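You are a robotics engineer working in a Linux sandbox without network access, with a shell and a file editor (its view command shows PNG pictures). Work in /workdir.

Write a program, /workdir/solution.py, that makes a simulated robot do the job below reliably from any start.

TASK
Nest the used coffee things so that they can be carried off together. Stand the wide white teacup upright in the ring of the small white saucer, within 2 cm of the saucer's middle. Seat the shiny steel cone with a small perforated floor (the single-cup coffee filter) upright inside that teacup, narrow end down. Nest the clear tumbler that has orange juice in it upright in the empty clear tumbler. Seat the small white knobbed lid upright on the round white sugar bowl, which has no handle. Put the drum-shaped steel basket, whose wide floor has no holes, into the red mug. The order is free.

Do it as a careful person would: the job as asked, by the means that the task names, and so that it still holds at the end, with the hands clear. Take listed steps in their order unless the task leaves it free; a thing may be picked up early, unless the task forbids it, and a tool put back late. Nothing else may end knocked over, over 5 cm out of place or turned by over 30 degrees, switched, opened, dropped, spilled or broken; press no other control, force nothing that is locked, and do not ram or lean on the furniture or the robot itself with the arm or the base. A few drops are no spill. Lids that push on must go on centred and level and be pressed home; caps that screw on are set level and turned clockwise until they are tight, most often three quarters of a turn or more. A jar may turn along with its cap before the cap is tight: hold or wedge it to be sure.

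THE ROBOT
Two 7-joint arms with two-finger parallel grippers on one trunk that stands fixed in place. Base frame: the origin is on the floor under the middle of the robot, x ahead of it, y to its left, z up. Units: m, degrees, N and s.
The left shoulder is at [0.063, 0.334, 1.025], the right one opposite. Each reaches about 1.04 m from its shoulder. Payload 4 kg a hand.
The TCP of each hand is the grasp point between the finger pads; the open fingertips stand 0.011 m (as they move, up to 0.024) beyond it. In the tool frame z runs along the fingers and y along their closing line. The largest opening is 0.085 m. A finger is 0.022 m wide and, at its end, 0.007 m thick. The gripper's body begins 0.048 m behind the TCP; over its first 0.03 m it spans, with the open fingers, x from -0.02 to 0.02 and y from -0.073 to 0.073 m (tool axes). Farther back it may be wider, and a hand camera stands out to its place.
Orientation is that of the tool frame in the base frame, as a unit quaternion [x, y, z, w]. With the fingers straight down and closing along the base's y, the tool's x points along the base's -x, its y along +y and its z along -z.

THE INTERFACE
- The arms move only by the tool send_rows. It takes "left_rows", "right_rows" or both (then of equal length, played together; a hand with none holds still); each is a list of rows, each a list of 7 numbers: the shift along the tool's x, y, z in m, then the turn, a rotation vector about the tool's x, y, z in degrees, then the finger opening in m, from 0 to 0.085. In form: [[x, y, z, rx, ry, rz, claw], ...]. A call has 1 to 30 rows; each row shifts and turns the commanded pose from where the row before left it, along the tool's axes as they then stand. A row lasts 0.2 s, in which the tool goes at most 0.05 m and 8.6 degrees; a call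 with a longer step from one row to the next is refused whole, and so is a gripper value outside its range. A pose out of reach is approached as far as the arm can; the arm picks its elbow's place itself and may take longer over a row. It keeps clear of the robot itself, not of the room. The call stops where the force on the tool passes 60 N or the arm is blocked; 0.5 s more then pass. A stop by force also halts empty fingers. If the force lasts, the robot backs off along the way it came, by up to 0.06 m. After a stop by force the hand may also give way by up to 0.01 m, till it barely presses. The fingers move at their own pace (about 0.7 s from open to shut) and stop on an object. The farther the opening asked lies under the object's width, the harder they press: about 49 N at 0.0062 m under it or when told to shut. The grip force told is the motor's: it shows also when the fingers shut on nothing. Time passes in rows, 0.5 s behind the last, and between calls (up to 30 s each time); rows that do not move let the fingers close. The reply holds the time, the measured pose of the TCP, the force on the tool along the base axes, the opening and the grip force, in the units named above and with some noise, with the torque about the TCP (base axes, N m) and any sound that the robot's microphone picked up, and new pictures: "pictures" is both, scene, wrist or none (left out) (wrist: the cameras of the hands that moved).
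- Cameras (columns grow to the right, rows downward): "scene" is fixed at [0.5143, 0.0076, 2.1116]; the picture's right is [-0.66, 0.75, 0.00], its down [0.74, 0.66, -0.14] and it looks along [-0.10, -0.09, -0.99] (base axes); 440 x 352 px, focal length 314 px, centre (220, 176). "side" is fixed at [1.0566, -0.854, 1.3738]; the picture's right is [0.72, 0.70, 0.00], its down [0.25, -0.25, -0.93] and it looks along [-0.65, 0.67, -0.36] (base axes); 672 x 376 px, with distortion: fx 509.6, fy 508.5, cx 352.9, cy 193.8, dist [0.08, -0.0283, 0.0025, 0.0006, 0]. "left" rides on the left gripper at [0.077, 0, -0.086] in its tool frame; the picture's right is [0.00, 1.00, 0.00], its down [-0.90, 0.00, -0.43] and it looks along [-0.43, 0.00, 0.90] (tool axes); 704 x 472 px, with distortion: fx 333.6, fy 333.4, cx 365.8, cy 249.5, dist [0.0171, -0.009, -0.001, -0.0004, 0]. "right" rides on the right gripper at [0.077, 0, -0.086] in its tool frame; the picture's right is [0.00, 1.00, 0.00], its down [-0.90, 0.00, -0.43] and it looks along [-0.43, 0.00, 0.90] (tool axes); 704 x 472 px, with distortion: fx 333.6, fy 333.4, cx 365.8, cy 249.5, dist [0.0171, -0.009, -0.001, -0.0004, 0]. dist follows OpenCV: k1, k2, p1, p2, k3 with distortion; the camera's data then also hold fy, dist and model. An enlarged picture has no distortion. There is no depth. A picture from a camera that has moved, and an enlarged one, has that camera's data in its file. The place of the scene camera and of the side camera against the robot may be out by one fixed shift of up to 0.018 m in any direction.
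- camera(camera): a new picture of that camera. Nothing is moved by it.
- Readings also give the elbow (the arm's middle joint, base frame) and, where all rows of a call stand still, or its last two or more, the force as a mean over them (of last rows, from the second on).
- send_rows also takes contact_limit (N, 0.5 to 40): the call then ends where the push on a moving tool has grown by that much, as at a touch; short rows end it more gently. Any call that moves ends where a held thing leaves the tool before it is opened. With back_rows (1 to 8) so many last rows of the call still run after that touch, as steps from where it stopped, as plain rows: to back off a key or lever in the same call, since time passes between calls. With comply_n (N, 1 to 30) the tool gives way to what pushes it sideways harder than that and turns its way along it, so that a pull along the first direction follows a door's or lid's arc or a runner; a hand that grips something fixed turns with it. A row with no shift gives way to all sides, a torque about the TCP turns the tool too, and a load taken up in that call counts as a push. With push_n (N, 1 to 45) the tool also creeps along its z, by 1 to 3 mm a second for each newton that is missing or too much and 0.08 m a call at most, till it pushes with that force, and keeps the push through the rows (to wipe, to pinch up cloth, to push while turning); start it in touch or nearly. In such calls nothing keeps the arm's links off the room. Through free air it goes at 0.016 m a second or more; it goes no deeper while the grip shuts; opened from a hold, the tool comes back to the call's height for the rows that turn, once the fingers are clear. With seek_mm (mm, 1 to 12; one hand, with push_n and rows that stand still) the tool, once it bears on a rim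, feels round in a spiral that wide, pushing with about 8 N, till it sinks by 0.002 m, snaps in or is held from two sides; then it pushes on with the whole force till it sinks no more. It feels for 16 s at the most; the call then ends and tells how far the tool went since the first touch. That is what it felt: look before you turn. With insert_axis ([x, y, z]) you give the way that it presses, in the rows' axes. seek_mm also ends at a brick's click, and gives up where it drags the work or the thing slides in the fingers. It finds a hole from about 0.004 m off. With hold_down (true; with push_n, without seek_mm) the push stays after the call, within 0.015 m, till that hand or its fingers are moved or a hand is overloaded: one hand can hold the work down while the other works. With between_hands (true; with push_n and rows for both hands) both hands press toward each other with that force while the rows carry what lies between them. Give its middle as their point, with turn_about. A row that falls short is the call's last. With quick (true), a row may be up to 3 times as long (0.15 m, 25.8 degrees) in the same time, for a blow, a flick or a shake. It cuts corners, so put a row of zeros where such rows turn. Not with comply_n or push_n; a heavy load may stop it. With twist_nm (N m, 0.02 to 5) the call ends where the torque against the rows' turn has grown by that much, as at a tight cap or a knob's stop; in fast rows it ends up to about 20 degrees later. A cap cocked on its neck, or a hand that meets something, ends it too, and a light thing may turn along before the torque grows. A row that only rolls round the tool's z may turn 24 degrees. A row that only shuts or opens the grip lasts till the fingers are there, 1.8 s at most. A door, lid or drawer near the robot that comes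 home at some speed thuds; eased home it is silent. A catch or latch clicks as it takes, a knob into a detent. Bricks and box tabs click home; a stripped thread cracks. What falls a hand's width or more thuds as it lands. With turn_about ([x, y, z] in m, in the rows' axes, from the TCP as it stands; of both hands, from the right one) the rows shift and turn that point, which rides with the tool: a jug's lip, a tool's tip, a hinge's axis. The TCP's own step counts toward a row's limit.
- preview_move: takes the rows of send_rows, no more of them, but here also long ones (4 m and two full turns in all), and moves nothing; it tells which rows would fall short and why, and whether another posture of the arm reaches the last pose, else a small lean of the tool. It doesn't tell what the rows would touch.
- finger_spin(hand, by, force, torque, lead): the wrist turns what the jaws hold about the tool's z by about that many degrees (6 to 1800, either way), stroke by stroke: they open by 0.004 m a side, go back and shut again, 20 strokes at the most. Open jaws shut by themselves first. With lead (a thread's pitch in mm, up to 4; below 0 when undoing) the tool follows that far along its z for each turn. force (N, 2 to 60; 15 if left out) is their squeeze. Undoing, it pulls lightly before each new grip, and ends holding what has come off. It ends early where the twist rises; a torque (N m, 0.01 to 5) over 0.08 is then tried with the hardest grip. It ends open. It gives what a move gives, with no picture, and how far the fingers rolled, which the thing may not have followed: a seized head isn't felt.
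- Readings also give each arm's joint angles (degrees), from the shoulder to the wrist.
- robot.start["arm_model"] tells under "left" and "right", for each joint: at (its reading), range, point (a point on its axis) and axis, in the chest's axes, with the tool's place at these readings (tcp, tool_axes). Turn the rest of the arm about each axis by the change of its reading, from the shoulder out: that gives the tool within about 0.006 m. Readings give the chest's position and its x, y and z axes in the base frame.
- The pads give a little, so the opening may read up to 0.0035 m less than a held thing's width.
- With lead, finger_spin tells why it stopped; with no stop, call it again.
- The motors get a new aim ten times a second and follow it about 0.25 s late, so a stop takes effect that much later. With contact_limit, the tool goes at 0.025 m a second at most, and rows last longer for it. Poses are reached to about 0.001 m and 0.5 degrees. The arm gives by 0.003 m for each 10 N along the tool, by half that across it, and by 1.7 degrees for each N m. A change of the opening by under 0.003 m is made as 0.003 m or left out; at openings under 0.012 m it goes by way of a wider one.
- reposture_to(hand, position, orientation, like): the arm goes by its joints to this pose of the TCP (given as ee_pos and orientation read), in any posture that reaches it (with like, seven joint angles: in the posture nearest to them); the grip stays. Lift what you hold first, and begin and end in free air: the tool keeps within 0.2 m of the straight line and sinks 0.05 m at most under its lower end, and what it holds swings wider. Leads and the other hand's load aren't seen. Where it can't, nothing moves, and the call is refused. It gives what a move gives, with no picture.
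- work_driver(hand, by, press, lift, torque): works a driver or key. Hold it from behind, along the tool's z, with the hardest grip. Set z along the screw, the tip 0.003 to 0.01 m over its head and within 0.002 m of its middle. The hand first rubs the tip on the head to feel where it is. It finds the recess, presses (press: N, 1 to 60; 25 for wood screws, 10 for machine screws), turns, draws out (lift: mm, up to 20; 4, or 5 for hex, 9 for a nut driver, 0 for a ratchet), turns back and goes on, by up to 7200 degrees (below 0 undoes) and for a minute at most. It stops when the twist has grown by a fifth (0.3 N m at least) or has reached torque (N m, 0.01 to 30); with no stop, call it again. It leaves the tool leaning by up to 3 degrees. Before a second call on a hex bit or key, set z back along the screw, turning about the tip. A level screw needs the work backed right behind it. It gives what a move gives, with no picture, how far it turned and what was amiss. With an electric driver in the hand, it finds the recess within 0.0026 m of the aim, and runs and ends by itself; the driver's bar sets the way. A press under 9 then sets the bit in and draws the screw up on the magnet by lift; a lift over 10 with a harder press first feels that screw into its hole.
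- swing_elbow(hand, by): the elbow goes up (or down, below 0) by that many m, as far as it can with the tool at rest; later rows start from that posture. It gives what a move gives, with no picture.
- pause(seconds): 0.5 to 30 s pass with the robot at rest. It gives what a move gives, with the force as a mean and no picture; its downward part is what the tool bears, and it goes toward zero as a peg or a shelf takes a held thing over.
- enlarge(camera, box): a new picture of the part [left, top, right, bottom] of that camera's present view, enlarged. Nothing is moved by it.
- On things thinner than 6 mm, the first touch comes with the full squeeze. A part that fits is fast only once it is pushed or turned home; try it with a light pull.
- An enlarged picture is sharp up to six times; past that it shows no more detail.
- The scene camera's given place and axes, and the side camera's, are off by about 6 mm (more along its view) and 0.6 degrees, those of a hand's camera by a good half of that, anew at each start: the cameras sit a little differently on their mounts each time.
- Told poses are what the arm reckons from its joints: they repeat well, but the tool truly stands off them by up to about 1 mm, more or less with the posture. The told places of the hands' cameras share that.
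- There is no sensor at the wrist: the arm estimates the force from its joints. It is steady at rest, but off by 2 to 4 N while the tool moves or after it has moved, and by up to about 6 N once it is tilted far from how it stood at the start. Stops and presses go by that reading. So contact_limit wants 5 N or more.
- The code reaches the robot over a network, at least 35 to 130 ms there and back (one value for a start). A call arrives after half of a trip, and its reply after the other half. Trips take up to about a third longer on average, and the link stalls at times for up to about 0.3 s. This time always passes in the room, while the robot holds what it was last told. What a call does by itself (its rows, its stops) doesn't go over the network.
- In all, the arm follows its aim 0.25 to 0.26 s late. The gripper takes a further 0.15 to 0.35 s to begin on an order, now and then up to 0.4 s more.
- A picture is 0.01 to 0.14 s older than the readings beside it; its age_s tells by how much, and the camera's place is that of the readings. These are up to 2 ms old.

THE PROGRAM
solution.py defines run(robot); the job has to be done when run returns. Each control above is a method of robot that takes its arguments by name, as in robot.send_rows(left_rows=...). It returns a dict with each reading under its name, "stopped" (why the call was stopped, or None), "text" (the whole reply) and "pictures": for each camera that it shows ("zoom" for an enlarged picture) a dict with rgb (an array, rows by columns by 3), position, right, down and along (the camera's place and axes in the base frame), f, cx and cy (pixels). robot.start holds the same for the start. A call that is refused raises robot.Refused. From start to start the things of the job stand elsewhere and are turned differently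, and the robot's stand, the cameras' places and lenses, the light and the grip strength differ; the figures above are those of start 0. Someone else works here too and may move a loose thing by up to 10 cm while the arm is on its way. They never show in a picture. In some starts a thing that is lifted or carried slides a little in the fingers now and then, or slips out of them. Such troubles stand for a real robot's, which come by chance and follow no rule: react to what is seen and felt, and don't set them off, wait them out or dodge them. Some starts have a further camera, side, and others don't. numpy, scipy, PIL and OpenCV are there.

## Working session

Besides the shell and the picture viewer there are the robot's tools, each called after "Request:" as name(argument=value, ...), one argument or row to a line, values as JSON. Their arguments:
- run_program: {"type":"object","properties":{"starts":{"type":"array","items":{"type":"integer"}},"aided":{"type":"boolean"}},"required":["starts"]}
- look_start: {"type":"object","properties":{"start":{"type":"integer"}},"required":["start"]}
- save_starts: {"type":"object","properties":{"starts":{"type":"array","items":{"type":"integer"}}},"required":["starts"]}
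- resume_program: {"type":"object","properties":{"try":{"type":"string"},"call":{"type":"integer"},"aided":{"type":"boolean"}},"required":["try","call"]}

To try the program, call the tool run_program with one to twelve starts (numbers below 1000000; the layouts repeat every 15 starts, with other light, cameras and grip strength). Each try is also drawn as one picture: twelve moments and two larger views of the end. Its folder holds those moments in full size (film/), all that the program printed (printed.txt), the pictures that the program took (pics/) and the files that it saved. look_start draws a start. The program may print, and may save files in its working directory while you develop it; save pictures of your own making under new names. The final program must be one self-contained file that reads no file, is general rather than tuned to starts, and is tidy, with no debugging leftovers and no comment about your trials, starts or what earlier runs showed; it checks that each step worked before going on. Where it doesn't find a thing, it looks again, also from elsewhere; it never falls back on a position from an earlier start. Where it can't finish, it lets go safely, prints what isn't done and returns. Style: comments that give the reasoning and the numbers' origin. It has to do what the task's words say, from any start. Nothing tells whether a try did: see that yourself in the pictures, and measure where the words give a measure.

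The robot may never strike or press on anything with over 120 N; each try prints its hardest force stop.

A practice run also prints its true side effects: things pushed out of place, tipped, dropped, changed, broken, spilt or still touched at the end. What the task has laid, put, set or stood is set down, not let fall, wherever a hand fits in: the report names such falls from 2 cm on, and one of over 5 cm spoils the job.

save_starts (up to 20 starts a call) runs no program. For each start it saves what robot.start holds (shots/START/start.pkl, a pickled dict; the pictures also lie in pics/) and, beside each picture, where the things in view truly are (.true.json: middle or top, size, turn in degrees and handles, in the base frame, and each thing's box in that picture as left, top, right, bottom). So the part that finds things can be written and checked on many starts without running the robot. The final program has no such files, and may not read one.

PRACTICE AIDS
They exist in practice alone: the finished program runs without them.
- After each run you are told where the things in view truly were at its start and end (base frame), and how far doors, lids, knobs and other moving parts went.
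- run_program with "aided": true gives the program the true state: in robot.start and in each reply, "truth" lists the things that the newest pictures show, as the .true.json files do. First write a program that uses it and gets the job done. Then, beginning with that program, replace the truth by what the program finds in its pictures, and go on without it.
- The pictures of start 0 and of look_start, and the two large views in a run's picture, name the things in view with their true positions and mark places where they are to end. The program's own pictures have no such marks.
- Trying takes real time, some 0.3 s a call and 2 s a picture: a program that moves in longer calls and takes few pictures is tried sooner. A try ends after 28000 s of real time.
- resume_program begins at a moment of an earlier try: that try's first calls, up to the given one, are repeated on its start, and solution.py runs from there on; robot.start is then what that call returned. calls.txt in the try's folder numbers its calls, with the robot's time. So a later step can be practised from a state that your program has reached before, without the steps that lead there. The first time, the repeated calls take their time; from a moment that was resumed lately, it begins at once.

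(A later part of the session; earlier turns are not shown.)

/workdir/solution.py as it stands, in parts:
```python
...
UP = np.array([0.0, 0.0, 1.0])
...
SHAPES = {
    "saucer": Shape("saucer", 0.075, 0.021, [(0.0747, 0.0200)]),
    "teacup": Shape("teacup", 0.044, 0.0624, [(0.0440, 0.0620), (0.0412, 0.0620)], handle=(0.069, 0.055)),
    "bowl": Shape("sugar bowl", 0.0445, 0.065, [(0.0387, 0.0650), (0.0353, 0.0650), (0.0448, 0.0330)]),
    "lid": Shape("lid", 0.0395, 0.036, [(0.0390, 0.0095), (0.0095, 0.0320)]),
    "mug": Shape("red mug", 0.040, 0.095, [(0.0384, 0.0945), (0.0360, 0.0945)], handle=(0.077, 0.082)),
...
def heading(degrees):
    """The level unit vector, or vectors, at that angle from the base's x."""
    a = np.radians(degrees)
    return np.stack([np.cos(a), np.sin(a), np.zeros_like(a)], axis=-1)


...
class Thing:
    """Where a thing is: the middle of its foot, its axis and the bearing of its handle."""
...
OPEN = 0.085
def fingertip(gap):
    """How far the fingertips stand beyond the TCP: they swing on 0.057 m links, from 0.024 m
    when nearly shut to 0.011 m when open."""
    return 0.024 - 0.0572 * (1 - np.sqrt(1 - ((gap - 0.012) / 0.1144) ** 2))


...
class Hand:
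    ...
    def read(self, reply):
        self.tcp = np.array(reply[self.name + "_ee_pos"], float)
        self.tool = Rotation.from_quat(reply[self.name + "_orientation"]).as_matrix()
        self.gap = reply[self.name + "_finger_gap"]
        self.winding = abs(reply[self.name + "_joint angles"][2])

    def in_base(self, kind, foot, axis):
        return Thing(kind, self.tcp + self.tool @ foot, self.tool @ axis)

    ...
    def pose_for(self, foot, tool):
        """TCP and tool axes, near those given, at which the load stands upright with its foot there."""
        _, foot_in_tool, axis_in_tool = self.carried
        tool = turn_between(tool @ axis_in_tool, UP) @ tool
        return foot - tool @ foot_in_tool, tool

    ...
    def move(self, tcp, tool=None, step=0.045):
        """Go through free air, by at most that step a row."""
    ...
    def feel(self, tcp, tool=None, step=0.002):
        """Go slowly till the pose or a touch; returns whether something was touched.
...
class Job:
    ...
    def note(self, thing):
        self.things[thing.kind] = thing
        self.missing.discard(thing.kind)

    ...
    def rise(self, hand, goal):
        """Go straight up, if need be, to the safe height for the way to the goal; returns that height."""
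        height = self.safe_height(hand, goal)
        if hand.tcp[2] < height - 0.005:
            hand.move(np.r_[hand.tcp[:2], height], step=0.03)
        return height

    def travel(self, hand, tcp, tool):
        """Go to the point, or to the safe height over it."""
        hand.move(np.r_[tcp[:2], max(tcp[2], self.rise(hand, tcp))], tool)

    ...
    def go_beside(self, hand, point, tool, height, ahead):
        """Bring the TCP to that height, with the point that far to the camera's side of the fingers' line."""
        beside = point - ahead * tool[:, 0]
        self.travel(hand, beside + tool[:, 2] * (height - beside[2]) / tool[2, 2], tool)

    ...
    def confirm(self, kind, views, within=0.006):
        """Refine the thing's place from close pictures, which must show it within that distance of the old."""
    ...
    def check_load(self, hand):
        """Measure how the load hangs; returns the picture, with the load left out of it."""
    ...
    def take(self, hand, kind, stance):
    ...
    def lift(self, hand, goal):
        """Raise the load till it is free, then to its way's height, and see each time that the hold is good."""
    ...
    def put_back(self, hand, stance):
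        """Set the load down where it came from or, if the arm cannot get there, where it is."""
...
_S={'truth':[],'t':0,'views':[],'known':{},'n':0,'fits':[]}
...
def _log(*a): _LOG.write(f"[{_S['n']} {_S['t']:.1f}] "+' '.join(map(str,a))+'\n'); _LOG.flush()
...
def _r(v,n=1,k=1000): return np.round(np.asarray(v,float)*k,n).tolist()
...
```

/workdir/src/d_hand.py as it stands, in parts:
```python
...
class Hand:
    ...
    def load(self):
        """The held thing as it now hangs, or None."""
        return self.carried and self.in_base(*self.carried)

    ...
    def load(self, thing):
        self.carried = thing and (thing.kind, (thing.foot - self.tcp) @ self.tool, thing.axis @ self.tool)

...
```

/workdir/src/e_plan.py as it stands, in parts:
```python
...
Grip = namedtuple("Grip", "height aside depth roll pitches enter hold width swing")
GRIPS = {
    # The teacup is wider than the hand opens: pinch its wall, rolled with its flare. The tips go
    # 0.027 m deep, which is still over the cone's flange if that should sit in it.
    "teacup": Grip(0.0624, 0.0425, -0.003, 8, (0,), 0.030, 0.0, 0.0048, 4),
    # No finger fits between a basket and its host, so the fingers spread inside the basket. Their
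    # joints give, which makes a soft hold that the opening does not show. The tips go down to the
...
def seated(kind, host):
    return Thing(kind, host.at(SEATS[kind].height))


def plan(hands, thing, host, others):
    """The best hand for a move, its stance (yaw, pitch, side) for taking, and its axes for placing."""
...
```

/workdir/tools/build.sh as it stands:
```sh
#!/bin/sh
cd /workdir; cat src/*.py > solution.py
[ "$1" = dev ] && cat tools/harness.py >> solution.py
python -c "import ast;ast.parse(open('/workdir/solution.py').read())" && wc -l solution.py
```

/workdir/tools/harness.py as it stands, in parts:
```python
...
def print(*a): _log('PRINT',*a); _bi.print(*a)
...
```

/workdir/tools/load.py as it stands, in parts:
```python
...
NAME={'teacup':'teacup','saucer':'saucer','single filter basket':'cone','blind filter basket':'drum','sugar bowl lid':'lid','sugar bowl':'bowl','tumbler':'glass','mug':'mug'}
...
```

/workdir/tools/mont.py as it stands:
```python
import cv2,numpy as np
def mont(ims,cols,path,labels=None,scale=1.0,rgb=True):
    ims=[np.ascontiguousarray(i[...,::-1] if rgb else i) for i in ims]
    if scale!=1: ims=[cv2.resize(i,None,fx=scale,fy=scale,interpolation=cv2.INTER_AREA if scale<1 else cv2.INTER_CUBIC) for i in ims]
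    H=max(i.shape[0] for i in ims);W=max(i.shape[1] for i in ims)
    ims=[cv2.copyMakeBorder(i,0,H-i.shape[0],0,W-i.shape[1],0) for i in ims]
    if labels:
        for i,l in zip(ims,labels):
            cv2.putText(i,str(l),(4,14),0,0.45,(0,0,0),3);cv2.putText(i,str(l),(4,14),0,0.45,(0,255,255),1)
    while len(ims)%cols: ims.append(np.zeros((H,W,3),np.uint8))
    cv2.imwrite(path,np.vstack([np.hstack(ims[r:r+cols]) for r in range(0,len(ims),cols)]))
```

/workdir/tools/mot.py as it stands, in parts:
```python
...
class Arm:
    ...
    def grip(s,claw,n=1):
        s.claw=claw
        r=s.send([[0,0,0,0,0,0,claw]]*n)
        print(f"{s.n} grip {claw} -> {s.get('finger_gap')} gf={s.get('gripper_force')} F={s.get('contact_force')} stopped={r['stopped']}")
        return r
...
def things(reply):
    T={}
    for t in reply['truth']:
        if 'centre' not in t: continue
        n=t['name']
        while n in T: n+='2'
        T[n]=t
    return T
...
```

```bash
cd /workdir; cat src/e_plan.py; cat tools/exp_ledge.py
```

```text
# ---------------------------------------------------------------------------------------------
# Planning
# ---------------------------------------------------------------------------------------------

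# How a thing is taken. The hand aims at the point that lies `height` over the thing's foot and
# `aside` from its axis, and puts that point `depth` beyond the TCP. The fingers come with the
# opening `enter` and go to `hold`; `width` is what they then read. The thing may hang askew by
# about `swing`. Each grip is as deep as the thing allows, so that a slide does not lose it.
Grip = namedtuple("Grip", "height aside depth roll pitches enter hold width swing")
GRIPS = {
    # The teacup is wider than the hand opens: pinch its wall, rolled with its flare. The tips go
    # 0.027 m deep, which is still over the cone's flange if that should sit in it.
    "teacup": Grip(0.0624, 0.0425, -0.003, 8, (0,), 0.030, 0.0, 0.0048, 4),
    # No finger fits between a basket and its host, so the fingers spread inside the basket. Their
    # joints give, which makes a soft hold that the opening does not show. The tips go down to the
    # basket's floor or taper, where the upright wall bears on their backs.
    "cone": Grip(0.0145, 0.0, fingertip(0.037), 0, (0, 10), 0.020, 0.037, None, 3),
    "drum": Grip(0.0064, 0.0, fingertip(0.037), 0, (0, 10), 0.020, 0.037, None, 3),
    # The knob lies 0.01 m up the pads, which keeps the tips off the dome. The lid hangs level from it.
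    "lid": Grip(0.031, 0.0, 0.014, 0, (10, 20), 0.040, 0.0, 0.0195, 0),
    # The rim lies at the pads' upper end, 0.025 m behind the TCP; the fingers' links begin there.
    "juice": Grip(0.067, 0.0, 0.0, 0, (0, 15), OPEN, 0.0, 0.079, 3),
}

# Where a thing ends, in the order of work: hosts before what they carry, the tallest stack last.
# Seated, its foot is `height` over the host's, give or take `slack`; one that has caught on a rim
# is higher than that. It may be seen `play` off the host's axis and leaning by `tilt`.
Seat = namedtuple("Seat", "host height slack play tilt")
SEATS = {
    "teacup": Seat("saucer", 0.006, 0.0035, 0.010, 5),
    "cone": Seat("teacup", 0.007, 0.005, 0.008, 8),
    # On the bowl's rim, the lid's skirt holds it 0.007 m higher.
    "lid": Seat("bowl", 0.058, 0.0035, 0.004, 3.2),
    # This is as deep as the knuckles let the hand into the mug. The basket then wedges 0.009 m
    # lower or, a little aslant, glides on to the floor; any way of lying in the mug will do.
    "drum": Seat("mug", 0.0536, 0.005, None, None),
    # The tumblers hardly taper, so one wedges in the other after 0.018 m.
    "juice": Seat("glass", 0.074, 0.009, 0.010, 10),
}

# The gripper's body, its camera and the box opposite, as points in the tool frame.
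HAND_BODY = np.vstack([box_corners((-0.02, 0.02), (-0.04, 0.0, 0.04), [-0.048]),
                       box_corners((-0.055, 0.0, 0.05, 0.10), (-0.035, 0.035), [-0.075])])


def hand_points(tcp, tool, gap):
    return tcp + np.vstack(finger_parts(gap) + [HAND_BODY]) @ tool.T


def clearance(points, thing, body=True):
    """How far the points stay from the thing's handle and body, each taken as an upright cylinder."""
    cylinders = [(thing.foot, thing.shape.radius, thing.shape.height)] if body else []
    if thing.shape.handle:
        reach, height = thing.shape.handle
        if thing.handle is None:
            cylinders.append((thing.foot, reach, height))
        else:
            cylinders.append((thing.foot + (reach - 0.015) * heading(thing.handle), 0.015, height))
    return min((np.maximum(apart(points, foot) - radius, points[:, 2] - foot[2] - height).min()
                for foot, radius, height in cylinders), default=np.inf)


def overlap(kind):
    """How far the fingertips reach down past the thing's top."""
    grip = GRIPS[kind]
    return fingertip(grip.width or grip.hold) - grip.depth + SHAPES[kind].height - grip.height


def grip_pose(thing, yaw, pitch, side):
    """TCP and tool axes that take the thing; side tells at which finger a pinched thing hangs."""
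    grip, lean = GRIPS[thing.kind], turn_between(UP, thing.axis)
    tool = lean @ tool_frame(yaw, pitch, -side * grip.roll)
    aim = thing.at(grip.height) - side * grip.aside * lean @ tool_frame(yaw)[:, 1]
    return aim - grip.depth * tool[:, 2], tool


def pose_cost(hand, tcp, tool, gap, handled, others):
    """Low for a pose with room round the hand and the wrist far from its stop; infinite out of reach."""
    yaw = hand.angles(tcp, tool)[0] - bearing(tcp - hand.shoulder)
    # Reach is also needed 0.03 m higher, where the fingers or the load come free.
    if abs(yaw - 180) > 150 or not hand.reaches(tcp + 0.03 * UP, tool):
        return np.inf
    points = hand_points(tcp, tool, gap)
    room = min([clearance(points, other) for other in others] + [clearance(points, handled, False)])
    return (max(0.0, 0.03 - room) / 0.01) ** 2 + ((yaw - 180) / 120) ** 2


def seated(kind, host):
    return Thing(kind, host.at(SEATS[kind].height))


def plan(hands, thing, host, others):
    """The best hand for a move, its stance (yaw, pitch, side) for taking, and its axes for placing."""
    grip, goal = GRIPS[thing.kind], seated(thing.kind, host)
    yaws = np.arange(0, 360, 15)
    best_cost, best = np.inf, None
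    for hand, pitch, side in product(hands, grip.pitches, (1, -1) if grip.aside else (1,)):
        take, put = (np.array([pose_cost(hand, *grip_pose(at, yaw, pitch, side), grip.enter, handled, rest)
                               for yaw in yaws])
                     for at, handled, rest in ((thing, thing, others + [host]), (goal, host, others)))
        turn = (yaws[:, None] - yaws + 180) % 360 - 180
        stretch = sum(apart(at.foot, hand.shoulder) for at in (thing, host))
        # A basket's soft hold is surest with upright fingers.
        cost = take[:, None] + put + (turn / 120) ** 2 + 3 * stretch + (0.0 if grip.width else 0.5 * pitch)
        first, second = np.unravel_index(np.argmin(cost), cost.shape)
        if cost[first, second] < best_cost:
            best_cost = cost[first, second]
            best = hand, (yaws[first], pitch, side), grip_pose(goal, yaws[second], pitch, side)[1]
    if best is None:
        raise Setback(f"no hand reaches both the {thing.shape.label} and the {host.shape.label}")
    return best

def play(hand,poses,**o):
    rows,place,axes=[],hand.tcp,hand.tool
    for p,a in poses:
        rows.append([*((p-place)@axes).tolist(),*Rotation.from_matrix(axes.T@a).as_rotvec(degrees=True).tolist(),float(hand.gap_asked)]); place,axes=p,a
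    return hand.send(rows,**o)
def state():
    G=sorted([t for t in _S['truth'] if t[0]=='glass'],key=lambda t:t[1][2])
    return f"up z{G[1][1][2]*1000-1030:.0f} t{G[1][2]} d{_r((G[1][1]-G[0][1])[:2],0)} low t{G[0][2]} z{G[0][1][2]*1000-956:.0f}",G
def wobble(hand,foot,tool,amp,rad,n=28,per=8):
    poses=[]
    for i in range(1,n+1):
        env=min(1,i/3,(n-i)/4); tcp,tl=hand.pose_for(foot+(0.008-0.0062*min(1,i/(n-3)))*UP,tool)
        piv=foot+0.018*UP; R=Rotation.from_rotvec(amp*env*heading(360*i/per),degrees=True).as_matrix()
        poses.append((piv+R@(tcp-piv)+rad*env*heading(360*i/per+90),R@tl))
    return bool(play(hand,poses,contact_limit=9))
def hop(hand,foot,tool):
    for k,d in enumerate([np.zeros(3)]+[0.0012*heading(a) for a in(0,180,60,240,120,300)]):
        if k: hand.move(*hand.pose_for(foot+d+0.0095*UP,tool))
        hand.feel(*hand.pose_for(foot+d+0.0012*UP,tool),step=0.002)
        if hand.load.foot[2]-foot[2]<0.003: break
    return k
def _run0(robot):
    job=Job(robot); hand=job.hands[1]; hand.mount=np.array(MOUNT); job.counter=COUNTER
    robot.camera(camera='scene')
    G=sorted([t for t in _S['truth'] if t[0]=='glass'],key=lambda t:t[1][1])
    job.note(Thing('glass',np.r_[G[0][1][:2],COUNTER])); job.note(Thing('juice',np.r_[G[1][1][:2],COUNTER]))
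    stance=(195,0,1); tool=tool_frame(180)
    for name,off in TRIALS:
        job.take(hand,'juice',stance); top=job.things['glass'].top; job.lift(hand,top)
        job.go_beside(hand, top, tool, hand.pose_for(top + 0.015 * UP, tool)[0][2], 0.072)
        host=job.confirm('glass',[job.check_load(hand)],0.02); off3=np.r_[off,0]/1000
        job.travel(hand,*hand.pose_for(host.top+off3,tool)); foot=seated('juice',host).foot+off3
        hand.move(*hand.pose_for(host.top+off3+0.005*UP,tool),step=0.02)
        hand.feel(*hand.pose_for(foot+0.009*UP,tool)); s0=state()[0]
        if name=='hop': r=hop(hand,foot,tool)
        else: r=wobble(hand,foot,tool,*name)
        _log('TRIAL',name,off,'before',s0,'|',r,f"z{(hand.load.foot[2]-foot[2])*1000:.1f}",'after',state()[0])
        hand.move(hand.tcp+0.03*UP,step=0.005)
        if state()[1][0][1][2]>0.96: _log('TRIAL wedged'); hand.move(hand.tcp-0.03*UP,step=0.005); return
        job.put_back(hand,stance); job.rise(hand,hand.tcp)
        job.things['glass']=Thing('glass',np.r_[state()[1][0 if state()[1][0][1][1]<state()[1][1][1][1] else 1][1][:2],COUNTER])
MOUNT=[0.000841, 0.000161, -0.004948, -0.003614, -0.001057, 0.001555]; COUNTER=0.91025
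OFFS=[(1.5,0),(-1.5,0),(0,1.5),(0,-1.5)]
TRIALS=[(n,o) for n in((2.0,0.0),(0.0,0.0012),'hop',(0.0,0.0)) for o in OFFS]
```

```bash
cd /workdir; cat src/f_job.py
```

```text
# ---------------------------------------------------------------------------------------------
# The job
# ---------------------------------------------------------------------------------------------

# The left hand's poses for the survey (x, y, z, yaw, pitch); the right hand takes their mirror
# images. They show each place in reach two to five times. The differing yaws and pitches are what
# separates a camera's mounting error from the counter's height.
SURVEY = [(0.50, 0.08, 1.24, 120, 30), (0.55, 0.07, 1.24, 180, 22), (0.48, 0.28, 1.20, 180, 0),
          (0.42, 0.38, 1.22, 215, 45), (0.48, 0.52, 1.24, 145, 20), (0.46, 0.54, 1.24, 225, 15),
          (0.48, 0.52, 1.24, 270, 22)]
PARK = (0.38, 0.56, 1.22, 215, 0)  # out of the other arm's way and over the tallest stack
WORKSPACE = ((0.55, 0.0), (0.32, 0.85))  # middle and half size of what the arms reach
HOVER = 0.09  # from this far over its grip, a thing shows whole past the fingers
SHIFTED = 0.10  # how far the other worker may have moved a thing
# Lid, basket and tumbler have about 0.002 m of play in their hosts. If a second look still leads
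# onto the rim, the looks themselves are off, and the aim goes round by half of that play.
NUDGES = 0.001 * np.array([[0, 0, 0], [0, 0, 0], [1, 0, 0], [-1, 0, 0], [0, 1, 0], [0, -1, 0]])


class Job:
    def __init__(self, robot):
        self.robot = robot
        self.hands = [Hand(robot, name) for name in SHOULDERS]
        self.counter = None
        self.things = {}  # each kind where it was last seen
        self.missing = set(SHAPES)  # kinds that have to be looked for before they are used
        self.given_up = set()  # kinds that were looked for everywhere in vain
        self.done = set()  # kinds that were seen to sit in their hosts

    # -- what is known

    def riders(self, kind):
        """The kind itself and all that sits in or on it."""
        return {kind}.union(*(self.riders(rider) for rider in self.done if SEATS[rider].host == kind))

    def others(self, *kinds):
        left_out = set().union(*map(self.riders, kinds))
        return [thing for kind, thing in self.things.items() if kind not in left_out]

    def note(self, thing):
        self.things[thing.kind] = thing
        self.missing.discard(thing.kind)

    def doubt(self, kind, why):
        """Give up the step: the thing and all on it have to be found anew."""
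        unsure = self.riders(kind)
        self.missing |= unsure
        self.done -= unsure
        raise Setback(f"the {SHAPES[kind].label} {why}")

    # -- getting about

    def safe_height(self, hand, goal):
        """The TCP's height at which hand and load pass over all that is, or may now be, near the way."""
        load, way = hand.load, np.linspace(hand.tcp, goal, 20)
        # Hand and load reach 0.07 m to the side; they hang by up to 0.024 m or the load's height.
        tops = [thing.top[2] for thing in (self.others(load.kind) if load else self.others())
                if apart(way, thing.foot).min() < thing.shape.radius + 0.07 + SHIFTED]
        hang = max(0.024, hand.tcp[2] - load.foot[2]) if load else 0.024
        return max(tops + [self.counter or 0.0]) + hang + 0.015

    def rise(self, hand, goal):
        """Go straight up, if need be, to the safe height for the way to the goal; returns that height."""
        height = self.safe_height(hand, goal)
        if hand.tcp[2] < height - 0.005:
            hand.move(np.r_[hand.tcp[:2], height], step=0.03)
        return height

    def travel(self, hand, tcp, tool):
        """Go to the point, or to the safe height over it."""
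        hand.move(np.r_[tcp[:2], max(tcp[2], self.rise(hand, tcp))], tool)

    def go_mirrored(self, hand, pose, shift=(0.0, 0.0, 0.0)):
        x, y, z, yaw, pitch = pose
        self.travel(hand, np.array([x, hand.side * y, z]) + shift, tool_frame(hand.side * yaw, pitch))

    def go_beside(self, hand, point, tool, height, ahead):
        """Bring the TCP to that height, with the point that far to the camera's side of the fingers' line."""
        beside = point - ahead * tool[:, 0]
        self.travel(hand, beside + tool[:, 2] * (height - beside[2]) / tool[2, 2], tool)

    def park(self, hand):
        if np.linalg.norm(hand.tcp * [1, hand.side, 1] - PARK[:3]) > 0.02:
            self.go_mirrored(hand, PARK)
        if hand.winding > 20:
            hand.unwind()

    def make_way_for(self, hand):
        """Park the other hand, and this one too if its arm has to be unwound."""
        for each in self.hands:
            if each is not hand or hand.winding > 50:
                self.park(each)

    def eye_for(self, place):
        """The handiest hand to look at the place, and its axes for looking."""
        hand = min(self.hands, key=lambda each: apart(each.shoulder, place) + 0.5 * apart(each.tcp, place))
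        self.make_way_for(hand)
        hand.gap_asked = OPEN
        return hand, tool_frame(bearing(place - hand.shoulder) + 180, 20)

    # -- looking

    def survey(self, shift=(0.0, 0.0, 0.0), views=()):
        """Look over the whole counter with both hands, for all that is missing."""
        views = list(views)
        for hand in self.hands:
            self.make_way_for(hand)
            hand.gap_asked = OPEN
            for pose in SURVEY:
                # A picture from short of its pose is as good: it carries the camera's place.
                with suppress(Setback):
                    self.go_mirrored(hand, pose, shift)
                views.append(hand.view())
        if self.counter is None:
            calibration = calibrate(views)
            if calibration is None:
                return
            mounts, self.counter = calibration
            for hand in self.hands:
                hand.mount = mounts[hand.name]
            for view in views:
                view.set_mount(mounts[view.hand])
        for kind in SHAPES:
            if kind in self.missing:
                self.pick_out(kind, views, *WORKSPACE)

    def pick_out(self, kind, views, middle, reach):
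        known = [other for other in self.others(kind) if other.kind not in self.missing]
        thing = search(kind, views, self.counter, middle, reach, known)
        if thing:
            self.note(thing)

    def look_around(self, kind):
        """Look for a thing from three places over where it last was."""
        last = np.r_[self.things[kind].foot[:2], self.counter + 0.05]
        hand, tool = self.eye_for(last)
        views = []
        for ahead, aside in ((0.15, 0.04), (0.07, -0.04), (0.01, 0.04)):
            self.go_beside(hand, last + aside * tool[:, 1], tool, self.counter + 0.24, ahead)
            views.append(hand.view())
        self.pick_out(kind, views, last[:2], (SHIFTED + 0.05,) * 2)

    def locate(self, kind):
        """The thing as last seen. If it is missing, look round its last place, in its host, then everywhere."""
        if kind not in self.given_up:
            if kind in self.missing and kind in self.things:
                self.look_around(kind)
                if kind in self.missing and kind in SEATS:
                    self.inspect(kind)
            for shift in ((-0.04, 0.05, 0.0), (-0.02, -0.05, -0.02)):
                if kind in self.missing:
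                    self.survey(shift)
        if kind in self.missing:
            self.given_up.add(kind)
            raise Setback(f"the {SHAPES[kind].label} is not to be seen")
        return self.things[kind]

    def confirm(self, kind, views, within=0.006):
        """Refine the thing's place from close pictures, which must show it within that distance of the old."""
        thing, score = fit(self.things[kind], views, 0.003)
        # Fingers hide part of it, and nothing else is taken for it this near, so less evidence will do.
        if not convincing(thing, score, 0.7) or apart(thing.foot, self.things[kind].foot) > within:
            self.doubt(kind, "is not where it was")
        self.note(thing)
        return thing

    def check_load(self, hand):
        """Measure how the load hangs; returns the picture, with the load left out of it."""
        view, load = hand.view(), hand.load
        grip = GRIPS[load.kind]
        thing, score = fit_held(hand.in_base(*hand.gripped), view, overlap(load.kind), grip.swing)
        seen = convincing(thing, score, 0.8)
        if not (hand.gap > grip.width - 0.003 if grip.width else seen):
            # The fingers may be inside of it, so they stay narrow till they are up.
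            hand.load, hand.gap_asked = None, min(grip.enter, grip.hold)
            self.note(Thing(load.kind, np.r_[load.foot[:2], self.counter]))
            self.doubt(load.kind, "is no longer in the hand")
        if seen:
            hand.load = load = thing
        outline = [(load.shape.radius, 0.0), (load.shape.radius, load.shape.rings[0][1])]
        view.hide(circles(outline, load.foot[None], load.axis[None], 24).reshape(-1, 3))
        return view

    def inspect(self, kind):
        """Look from two places whether the thing sits in its host, and note what is seen."""
        seat = SEATS[kind]
        host = self.locate(seat.host)
        top = seated(kind, host).top
        hand, tool = self.eye_for(top)
        views = []
        for ahead in (0.01, 0.08):
            self.go_beside(hand, top, tool, top[2] + 0.11, ahead)
            views.append(hand.view())
        # The lid and the upper tumbler cover the rims by which their hosts are known.
        if SHAPES[kind].radius < host.shape.rings[0][0]:
            host = self.confirm(seat.host, views)
        goal = seated(kind, host)
        if kind == "drum":
            # Deep in the mug it shows no clear rings, but it hides the floor.
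            thing = goal
            there = sits = not floor_is_bare(host, views[0])
        else:
            thing, score = fit(goal, views, 0.003, 0.003, 5)
            there = convincing(thing, score)
            sits = (there and apart(thing.foot, goal.foot) < seat.play and thing.tilt < seat.tilt
                    and thing.foot[2] - goal.foot[2] < seat.slack)
        self.done = self.done | {kind} if sits else self.done - {kind}
        if there:
            self.note(thing)
        else:
            self.missing.add(kind)

    # -- handling

    def take(self, hand, kind, stance):
        grip = GRIPS[kind]
        hand.gap_asked = grip.enter
        tcp, tool = grip_pose(self.things[kind], *stance)
        self.travel(hand, tcp + HOVER * UP, tool)
        # The second look, with the fingertips just over the thing's top, shows that it stands still.
        for height, within in ((HOVER, 0.006), (overlap(kind) + 0.012, 0.003)):
            if np.linalg.norm(tcp + height * UP - hand.tcp) > 0.01:
                hand.move(tcp + height * UP, tool, step=0.03)
            tcp, tool = grip_pose(self.confirm(kind, [hand.view()], within), *stance)
        hand.move(tcp + (overlap(kind) + 0.005) * UP, tool)
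        hand.feel(tcp, tool, step=0.004)
        if hand.tcp[2] > tcp[2] + 0.003:
            self.doubt(kind, "was in the fingers' way")
        hand.fingers(grip.hold)
        if grip.width and abs(hand.gap - grip.width) > 0.003:
            hand.fingers(grip.enter)
            self.doubt(kind, "was not between the fingers")
        hand.load = self.things[kind]
        hand.gripped = hand.carried

    def lift(self, hand, goal):
        """Raise the load till it is free, then to its way's height, and see each time that the hold is good."""
        kind, hang = hand.load.kind, hand.tcp[2] - hand.load.foot[2]
        free = hand.tcp[2] + 0.02
        for height, step in ((free, 0.008), (max(free, self.safe_height(hand, goal)), 0.03)):
            hand.move(np.r_[hand.tcp[:2], height], step=step)
            self.check_load(hand)
            if hand.tcp[2] - hand.load.foot[2] - hang > max(0.005, overlap(kind) / 3):
                raise Setback(f"the {SHAPES[kind].label} has slid too far in the fingers")

    def lower(self, hand, foot, tool, start, slack):
        """Lower the load from the height start onto that place by feel; returns whether it came to rest there."""
        firm = GRIPS[hand.load.kind].width
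        hand.move(*hand.pose_for(np.r_[foot[:2], start], tool), step=0.02)
        # A firm hold feels the seat. A soft one would give, so it just goes to the seat's height.
        hand.feel(*hand.pose_for(foot - (slack + 0.003 if firm else 0.0) * UP, tool), step=0.002 if firm else 0.004)
        if abs(hand.load.foot[2] - foot[2]) > slack:
            self.check_load(hand)  # it may only have slid in the fingers
        return abs(hand.load.foot[2] - foot[2]) <= slack

    def put(self, hand, tool):
        kind = hand.load.kind
        seat = SEATS[kind]
        for nudge in NUDGES:
            # With the host right under the camera, one picture shows both it and the load, and the
            # camera's own error drops out of the step between them.
            top = self.things[seat.host].top
            self.go_beside(hand, top, tool, hand.pose_for(top + 0.015 * UP, tool)[0][2], CAMERA_IN_TOOL[0] - 0.005)
            host = self.confirm(seat.host, [self.check_load(hand)])
            self.travel(hand, *hand.pose_for(host.top + nudge, tool))
            if self.lower(hand, seated(kind, host).foot + nudge, tool, host.top[2] + 0.007, seat.slack):
                break
        else:
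            raise Setback(f"the {SHAPES[kind].label} did not go into its place")
        if kind == "juice":
            hand.bed_in()
        elif not GRIPS[kind].width:
            # A soft hold has felt nothing, so see that the host is still round it.
            self.confirm(seat.host, [hand.view()])
        self.let_go(hand)

    def let_go(self, hand):
        load = hand.load
        hand.fingers(GRIPS[load.kind].enter)
        hand.load = None
        self.note(load)
        hand.move(hand.tcp + (overlap(load.kind) + 0.01) * UP, step=0.01)

    def put_back(self, hand, stance):
        """Set the load down where it came from or, if the arm cannot get there, where it is."""
        origin = self.things[hand.load.kind]
        tool = grip_pose(origin, *stance)[1]
        self.check_load(hand)
        if apart(hand.load.foot, origin.foot) > 0.02:
            with suppress(Setback):
                self.travel(hand, *hand.pose_for(origin.foot, tool))
            self.check_load(hand)
        foot = np.r_[hand.load.foot[:2], origin.foot[2]]
        self.lower(hand, foot, tool, min(hand.load.foot[2], foot[2] + 0.02), 0.005)
        hand.load = Thing(origin.kind, foot, origin.axis)
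        self.let_go(hand)

    def transfer(self, kind):
        host, thing = self.locate(SEATS[kind].host), self.locate(kind)
        if kind in self.done:
            return
        hand, stance, tool = plan(self.hands, thing, host, self.others(kind, host.kind))
        self.make_way_for(hand)
        try:
            self.take(hand, kind, stance)
            self.lift(hand, host.top)
            self.put(hand, tool)
        finally:
            with suppress(Setback):
                if hand.load:
                    self.put_back(hand, stance)
            self.rise(hand, hand.tcp)
        self.inspect(kind)

    def attempt(self, step, *arguments):
        try:
            step(*arguments)
        except Setback as setback:
            print(f"Setback: {setback}.")

    def work(self):
        self.attempt(self.survey, (0.0, 0.0, 0.0), [hand.view(self.robot.start) for hand in self.hands])
        for _ in range(3):
            for kind, _ in product(SEATS, range(4)):
                if kind not in self.done and not {kind, SEATS[kind].host} & self.given_up:
                    self.attempt(self.transfer, kind)
            # What was done earlier may have been moved since.
            for kind in reversed(SEATS):
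                if kind in self.done:
                    self.attempt(self.inspect, kind)
            if all(kind in self.done or {kind, seat.host} & self.given_up for kind, seat in SEATS.items()):
                break
        for hand in self.hands:
            self.attempt(self.park, hand)


def run(robot):
    job = Job(robot)
    job.work()
    for kind, seat in SEATS.items():
        if kind not in job.done:
            print(f"Not done: the {SHAPES[kind].label} is not seated in or on the {SHAPES[seat.host].label}.")
```

```bash
cd /workdir; cp -r src src_v2; cat tools/harness.py; cat tools/data.py | head -60; cat tools/load.py; ls shots | head -30; ls runs | tail -8
```

```text
# ======================= development harness =======================
import pickle as _pk, time as _tm, traceback as _tb, builtins as _bi, sys as _sys
_NAME={'teacup':'teacup','saucer':'saucer','single filter basket':'cone','blind filter basket':'drum','sugar bowl lid':'lid','sugar bowl':'bowl','tumbler':'glass','mug':'mug'}
_S={'truth':[],'t':0,'views':[],'known':{},'n':0,'fits':[]}
_LOG=open('log.txt','w')
def _log(*a): _LOG.write(f"[{_S['n']} {_S['t']:.1f}] "+' '.join(map(str,a))+'\n'); _LOG.flush()
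def print(*a): _log('PRINT',*a); _bi.print(*a)
def _r(v,n=1,k=1000): return np.round(np.asarray(v,float)*k,n).tolist()
def _truth(T):
    out=[]
    for t in T or []:
        if 'centre' not in t or t['name'] not in _NAME: continue
        c=np.array(t['centre'],float);k=_NAME[t['name']]
        if k in('teacup','mug') and t.get('handles'):
            u=c[:2]-np.array(t['handles'][0][:2]);c[:2]+=u/np.linalg.norm(u)*(0.012 if k=='teacup' else 0.018)
        out.append((k,c,t['tilt'],t['foot_top_z']))
    return out
def _true(kind,p):
    L=[t for t in _S['truth'] if t[0]==kind.replace('juice','glass')]
    return min(L,key=lambda t:np.linalg.norm(t[1]-p)) if L else None
class _Robot:
    def __init__(s,r): s.r=r; s.start=r.start; s.Refused=r.Refused; _S['truth']=_truth(r.start.get('truth')); _S['raw']=r.start.get('truth')
    def __getattr__(s,name):
        def call(**k):
            try: rep=getattr(s.r,name)(**k)
            except s.Refused as e: _log('REFUSED',name,str(e)[:200]); raise
            _S['n']+=1; _S['t']=rep.get('t',_S['t'])
            old=_S['truth']; _S['truth']=_truth(rep.get('truth')); _S['raw']=rep.get('truth')
            if name=='send_rows':
                h='left' if 'left_rows' in k else 'right'; rows=k[h+'_rows']; p=np.array(rep[h+'_ee_pos'])
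                who=_sys._getframe(2).f_code.co_name+'<'+_sys._getframe(3).f_code.co_name
                ch=''
                for t in _S['truth']:
                    o=[q for q in old if q[0]==t[0]]
                    if o and min(np.linalg.norm(q[1]-t[1])+abs(q[2]-t[2])*0.001 for q in o)>0.0019: ch+=f" *{t[0]} {t[1].round(3).tolist()} tilt {t[2]} foot {t[3][0]}"
                extra=[l for l in rep['text'].split('\n') if 'sound' in l.lower() or 'heard' in l.lower()]
                _log(f"  {h[0]} {who} n={len(rows)} p={p.round(4).tolist()} gap={rep[h+'_finger_gap']} gf={rep[h+'_gripper_force']} F={rep[h+'_contact_force']} j={[int(a) for a in rep[h+'_joint angles']]}",('STOP '+rep['stopped'][:150]) if rep['stopped'] else '',ch,*extra)
            elif name=='reposture_to': _log('REPOSTURE',k['hand'],rep[k['hand']+'_joint angles'],rep['stopped'])
            return rep
        return call
_view0=Hand.view
def _view(s,reply=None):
    reply=reply or s.robot.camera(camera=s.name)
    v=_view0(s,reply); v.idx=len(_S['views'])
    _S['views'].append(dict(pic=reply['pictures'][s.name],hand=s.name,tcp=s.tcp,tool=s.tool,gap=s.gap,truth=_S['raw'],carried=s.carried,call=_S['n'],who=_sys._getframe(1).f_code.co_name+'<'+_sys._getframe(2).f_code.co_name))
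    return v
Hand.view=_view
def _wrap(f0):
    def g(thing,views,*a,**k):
        r,sc=f0(thing,views,*a,**k); views=views if isinstance(views,list) else [views]; who=_sys._getframe(1).f_code.co_name; up=_sys._getframe(2).f_code.co_name
        if who not in ('search','<genexpr>'):
            c=r.at(r.shape.height/2); t=_true(r.kind,c)
            _S['fits'].append(dict(who=who,up=up,kind=r.kind,views=[v.idx for v in views],foot0=thing.foot,axis0=thing.axis,foot=r.foot,axis=r.axis,score=sc,args=a,err=None if t is None else c-t[1],true_tilt=None if t is None else t[2]))
            _log(f"fit {who}<{up} {r.kind} v{[v.idx for v in views]} score {sc:.2f} moved {_r(c-thing.at(r.shape.height/2))} tilt {r.tilt:.1f}",'' if t is None else f"| err {_r(c-t[1])} true tilt {t[2]}")
        return r,sc
    return g
fit=_wrap(fit); fit_held=_wrap(fit_held)
_lower0=Job.lower
def _lower(s,hand,foot,*a):
    r=_lower0(s,hand,foot,*a); _log('LOWER',hand.load.kind,_sys._getframe(1).f_code.co_name,r,_r(hand.load.foot-foot)); return r
Job.lower=_lower
_search0=search
def search(kind,views,*a):
    r=_search0(kind,views,*a)
    if r is None: _log('search',kind,'NONE',[v.idx for v in views])
    else:
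        c=r.at(r.shape.height/2); t=_true(kind,c); _log('search',kind,r.foot.round(4).tolist(),r.handle,'' if t is None else f"err {_r(c-t[1])}")
    return r
_plan0=plan
def plan(hands,thing,*a):
    r=_plan0(hands,thing,*a); _log('PLAN',thing.kind,r[0].name,*r[1],r[0].angles(a[0].foot,r[2]).round()); return r
_run0=run
def run(robot):
    _j0=Job.__init__
    def _j(s,r): _j0(s,r); _S['job']=s
    Job.__init__=_j
    try: _run0(_Robot(robot))
    except Exception: _log(_tb.format_exc()); _bi.print(_tb.format_exc()[-600:])
    finally:
        j=_S['job']; _log('END',sorted(j.done),j.counter)
        _pk.dump(dict(views=_S['views'],fits=_S['fits'],mounts={h.name:h.mount for h in j.hands},counter=j.counter),open('dev.pkl','wb'))
import sys; sys.path.insert(0,'/workdir/tools')
from load import *
def runs(pat='runs/01[01]_*'):
    for run in sorted(glob.glob('/workdir/'+pat)):
        yield run.split('/')[-1], pickle.load(open(run+'/dev.pkl','rb'))
def mkview(ns,D,i):
    v=D['views'][i]
    return ns['View'](v['pic'],v['hand'],v['tcp'],v['tool'],v['gap'],D['mounts'][v['hand']])
def true_of(D,i,kind,near):
    L=[t for t in truth(D['views'][i]['truth']) if t[0]==kind.replace('juice','glass')]
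    return min(L,key=lambda t:np.linalg.norm(t[1]-near)) if L else None
def crop(ns,view,things,size=0.055,px=240,colors=((0,255,0),(255,0,0),(0,0,255))):
    t=things[0]; c=view.project(t.at(t.shape.height*0.7)[None])[0]; d=np.linalg.norm(view.place-t.top); h=size/d*333
    k=px/(2*h); M=np.array([[k,0,px/2-k*c[0]],[0,k,px/2-k*c[1]]])
    im=cv2.warpAffine(view.rgb,M,(px,px),flags=cv2.INTER_CUBIC)
    for t,col in zip(things,colors):
        if col is None: continue
        P=view.project(ns['circles'](t.shape.rings,t.foot[None],t.axis[None],24))[0].reshape(-1,2)@M[:,:2].T+M[:,2]
        for p in P: cv2.circle(im,(int(round(p[0])),int(round(p[1]))),1,col,-1)
    return im
def save(ims,cols,name):
    while len(ims)%cols: ims.append(np.zeros_like(ims[0]))
    cv2.imwrite('/workdir/view/'+name,np.vstack([np.hstack(ims[i:i+cols]) for i in range(0,len(ims),cols)])[...,::-1])
import pickle, numpy as np, glob, sys, time, cv2
sys.path.insert(0,'/workdir/tools')
from mont import mont
np.set_printoptions(linewidth=200,suppress=True)
NAME={'teacup':'teacup','saucer':'saucer','single filter basket':'cone','blind filter basket':'drum','sugar bowl lid':'lid','sugar bowl':'bowl','tumbler':'glass','mug':'mug'}
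def source(parts=None):
    ns={}
    exec(''.join(open(f).read() for f in sorted(glob.glob('/workdir/src/*.py')) if parts is None or f.split('/')[-1][0] in parts),ns)
    return ns
def truth(T):
    out=[]
    for t in T or []:
        if 'centre' not in t or t['name'] not in NAME: continue
        c=np.array(t['centre'],float);k=NAME[t['name']];hd=None
        if k in('teacup','mug'):
            u=c[:2]-np.array(t['handles'][0][:2]);c[:2]+=u/np.linalg.norm(u)*(0.012 if k=='teacup' else 0.018); hd=np.degrees(np.arctan2(-u[1],-u[0]))
        out.append((k,c,t['tilt'],hd))
    return out
0
1
10
11
12
13
14
2
3
4
5
6
7
8
9
015_start56
015_start57
015_start58
015_start59
015_start60
015_start61
016_start60
017_start53
```

```bash
cd /workdir; cat tools/ends.py; cat tools/lg.sh; python - <<'E'
import pickle,json
s=pickle.load(open('shots/0/start.pkl','rb'))
for j in s['arm_model']['left']['joints'] if 'joints' in s['arm_model']['left'] else s['arm_model']['left']: print(j)
E
grep -h TRIAL runs/016*/printed.txt runs/017*/printed.txt runs/016*/*.log runs/017*/*.log 2>/dev/null | cut -c1-160 | head -40; ls runs/017*
```

```text
import sys,re; sys.path.insert(0,'/workdir/tools')
from data import *
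for name,D in runs(sys.argv[1]):
    last={}
    for v in D['views']:
        T=truth(v['truth'])
        for t in T:
            k=t[0]
            if k=='glass': k='juice' if t[1][2]>1.0 else 'glass'
            last[k]=t
    s=name[-4:].lstrip('tar')+' '
    for k,h in(('teacup','saucer'),('cone','teacup'),('lid','bowl'),('drum','mug'),('juice','glass')):
        if k in last: s+=f"{k} {np.linalg.norm((last[k][1]-last[h][1])[:2])*1000:.0f}/{last[k][1][2]*1000-910:.0f}/{last[k][2]}° "
    s+=f"g{last['glass'][2]}° "
    log=open('/workdir/runs/'+name+'/log.txt').read()
    s+='retry '+','.join(m for m in re.findall(r'LOWER (\w+) put False',log))
    print(s)
#!/bin/sh
# usage: lg.sh run from to
awk -v a=$2 -v b=$3 '{n=substr($1,2)+0; if(n>=a&&n<=b)print}' runs/$1/log.txt | sed 's/STOP stopped in row \([0-9]*\) ([a-z]* hand): \(.\{0,28\}\)[^*]*/STOP \1 \2 /; s/, /,/g; s/gap=/g/; s/   */ /g' | cut -c1-${4:-190}
at
range
point
axis
slides
tcp
tool_axes
calls.txt
dev.pkl
film
film.png
log.txt
pics
printed.txt
solution.py
```

```bash
cd /workdir; python - <<'E'
import sys; sys.path.insert(0,'tools')
from load import *
import json
s=pickle.load(open('shots/0/start.pkl','rb'))
print(s['arm_model']['left']['range'])
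for i in range(15):
    T=[]
    for f in glob.glob(f'shots/{i}/pics/*.true.json'):
        d=json.load(open(f)); T+= d if isinstance(d,list) else d.get('things',[])
    names={}
    for t in T:
        if 'centre' in t: names[(t['name'],tuple(np.round(t['centre'],2)))]=t
    print(i,[(k[1][:2]) for k in names if k[0]=='tumbler'], sorted({k[0] for k in names}-set(NAME)) if i<2 else '')
E
grep -c TRIAL runs/016*/log.txt runs/017*/log.txt
```

```text
[[-175.0, 175.0], [-126.0, 126.0], [-175.0, 175.0], [2.0, 145.0], [-175.0, 175.0], [-117.0, 117.0], [-175.0, 175.0]]
0 [(np.float64(0.56), np.float64(-0.19)), (np.float64(0.48), np.float64(-0.44))] []
1 [(np.float64(0.48), np.float64(-0.23)), (np.float64(0.59), np.float64(-0.55))] []
2 [(np.float64(0.48), np.float64(-0.19)), (np.float64(0.46), np.float64(-0.32))] 
3 [(np.float64(0.43), np.float64(-0.18)), (np.float64(0.58), np.float64(-0.38))] 
4 [(np.float64(0.45), np.float64(-0.11)), (np.float64(0.48), np.float64(-0.45))] 
5 [(np.float64(0.52), np.float64(-0.17)), (np.float64(0.48), np.float64(-0.49))] 
6 [(np.float64(0.49), np.float64(-0.22)), (np.float64(0.45), np.float64(-0.47))] 
7 [(np.float64(0.46), np.float64(-0.11)), (np.float64(0.44), np.float64(-0.24))] 
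8 [(np.float64(0.49), np.float64(-0.19)), (np.float64(0.63), np.float64(-0.4))] 
9 [(np.float64(0.5), np.float64(-0.13)), (np.float64(0.52), np.float64(-0.48))] 
10 [(np.float64(0.47), np.float64(-0.13)), (np.float64(0.44), np.float64(-0.4))] 
11 [(np.float64(0.46), np.float64(-0.16)), (np.float64(0.44), np.float64(-0.42))] 
12 [(np.float64(0.52), np.float64(-0.14)), (np.float64(0.66), np.float64(-0.39))] 
13 [(np.float64(0.42), np.float64(-0.13)), (np.float64(0.45), np.float64(-0.24))] 
14 [(np.float64(0.45), np.float64(-0.12)), (np.float64(0.57), np.float64(-0.23))] 
runs/016_start60/log.txt:1
runs/017_start53/log.txt:12
```

```bash
cd /workdir; python - <<'E'
import re
p='src/e_plan.py'; s=open(p).read()
s=s.replace('''    # The rim lies at the pads' upper end, 0.025 m behind the TCP; the fingers' links begin there.
    "juice": Grip(0.067, 0.0, 0.0, 0, (0, 15), OPEN, 0.0, 0.079, 3),''','''    # Slanted fingers hold the tumbler under its rim, where it still widens upward. The rim then
    # stays 0.007 m from the gripper's body and 0.003 m from the fingers' links.
    "juice": Grip(0.063, 0.0, 0.008, 0, (45,), OPEN, 0.0, 0.078, 3),''')
s=s.replace('''    grip = GRIPS[kind]
    return fingertip(grip.width or grip.hold) - grip.depth + SHAPES[kind].height - grip.height
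''','''    grip = GRIPS[kind]
    pitch = np.radians(grip.pitches[0])
    tips = (fingertip(grip.width or grip.hold) - grip.depth) * np.cos(pitch) + 0.011 * np.sin(pitch)
    return tips + SHAPES[kind].height - grip.height
''')
open(p,'w').write(s)
E
cat > tools/exp_pitch.py <<'E'

def state():
    G=sorted([t for t in _S['truth'] if t[0]=='glass'],key=lambda t:t[1][2])
    return f"up z{G[1][1][2]*1000-1030:.0f} t{G[1][2]} d{_r((G[1][1]-G[0][1])[:2],0)} low t{G[0][2]} z{G[0][1][2]*1000-956:.0f}",G
def hop(hand,foot,tool):
    for k,d in enumerate([np.zeros(3)]+[0.0012*heading(a) for a in(0,180,60,240,120,300)]):
        if k: hand.move(*hand.pose_for(foot+d+0.0095*UP,tool))
        hand.feel(*hand.pose_for(foot+d+0.0012*UP,tool),step=0.002)
        if hand.load.foot[2]-foot[2]<0.003: break
    return k
def _run0(robot):
    job=Job(robot); hand=job.hands[1]; hand.mount=np.array(MOUNT); job.counter=COUNTER
    robot.camera(camera='scene')
    G=sorted([t for t in _S['truth'] if t[0]=='glass'],key=lambda t:t[1][1])
    job.note(Thing('glass',np.r_[G[0][1][:2],COUNTER])); job.note(Thing('juice',np.r_[G[1][1][:2],COUNTER]))
    for i in range(N):
        _,stance,tool=plan([hand],job.things['juice'],job.things['glass'],[])
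        job.take(hand,'juice',stance); top=job.things['glass'].top; job.lift(hand,top)
        job.go_beside(hand, top, tool, hand.pose_for(top + 0.015 * UP, tool)[0][2], AHEAD[i%len(AHEAD)])
        host=job.confirm('glass',[job.check_load(hand)],0.02)
        job.travel(hand,*hand.pose_for(host.top,tool)); foot=seated('juice',host).foot
        hand.move(*hand.pose_for(host.top+0.005*UP,tool),step=0.02)
        hand.feel(*hand.pose_for(foot+0.009*UP,tool)); s0=state()[0]
        r=hop(hand,foot,tool) if hand.load.foot[2]-foot[2]<0.012 else 'rim'
        _log('TRIAL',i,'before',s0,'|',r,f"z{(hand.load.foot[2]-foot[2])*1000:.1f}",'after',state()[0],'slide',_r(hand.in_base(*hand.gripped).foot-hand.load.foot))
        hand.move(hand.tcp+0.03*UP,step=0.005)
        if state()[1][0][1][2]>0.96: _log('TRIAL wedged'); hand.move(hand.tcp-0.03*UP,step=0.005); return
        job.put_back(hand,stance); job.rise(hand,hand.tcp)
        job.things['glass']=Thing('glass',np.r_[state()[1][0 if state()[1][0][1][1]<state()[1][1][1][1] else 1][1][:2],COUNTER])
MOUNT=[0.000841, 0.000161, -0.004948, -0.003614, -0.001057, 0.001555]; COUNTER=0.91025
N=4; AHEAD=[0.045,0.03,0.06,0.015]
E
tools/build.sh dev; cat tools/exp_pitch.py >> solution.py
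```

```text
1118 solution.py
```

Request:
resume_program(
  try="015_start53",
  call=129,
  aided=true,
)

```text
start 53: the program ran to its end; ended at 387 s after 107 calls; force stops 0; side effects: none; picture: runs/018_start53/film.png
truly, at the start (base frame, m): teacup middle [0.536, 0.519, 0.941], turned -90.0 degrees; saucer middle [0.58, 0.18, 0.92], turned -90.0 degrees; single filter basket middle [0.614, 0.041, 0.923], turned -49.0 degrees; teacup top [0.536, 0.531, 0.917], turned -90.0 degrees; sugar bowl lid middle [0.443, 0.032, 0.928], turned -89.0 degrees; sugar bowl middle [0.594, -0.123, 0.942], turned 4.0 degrees; tumbler middle [0.49, -0.188, 0.956], turned -179.0 degrees; tumbler middle [0.629, -0.404, 0.956], turned -150.0 degrees; blind filter basket middle [0.62, -0.239, 0.922], turned -3.0 degrees; mug middle [0.531, -0.555, 0.957], turned 33.0 degrees
truly, at the end (base frame, m): teacup middle [0.579, 0.17, 0.947], turned -103.0 degrees; saucer middle [0.58, 0.18, 0.92], turned -90.0 degrees; single filter basket middle [0.581, 0.181, 0.936], turned -49.0 degrees; teacup top [0.581, 0.182, 0.923], turned -103.0 degrees; sugar bowl lid middle [0.593, -0.123, 0.986], turned -89.0 degrees; sugar bowl middle [0.594, -0.123, 0.942], turned 4.0 degrees; tumbler middle [0.48, -0.188, 0.956], turned 180.0 degrees; tumbler middle [0.63, -0.403, 0.956], turned -150.0 degrees; blind filter basket middle [0.516, -0.565, 0.965], turned 27.0 degrees; mug middle [0.531, -0.555, 0.957], turned 33.0 degrees; yellow microfibre cloth middle [0.773, -0.075, 0.915], its own corners [[0.682, 0.079, 0.916], [0.673, -0.214, 0.925], [0.867, -0.23, 0.914], [0.874, 0.073, 0.913]], 98% lying open; grinder brush middle [0.677, 0.651, 0.92],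 turned -88.0 degrees
truly, parts that move: steam wand turns from 0 (shut) to 38 (open) degrees: -0 at the start, -0 to -0 on the way, -0 at the end; steam knob turns from 0 (shut) to 90 (open) degrees: 0 at the start, 0 to 0 on the way, 0 at the end
```

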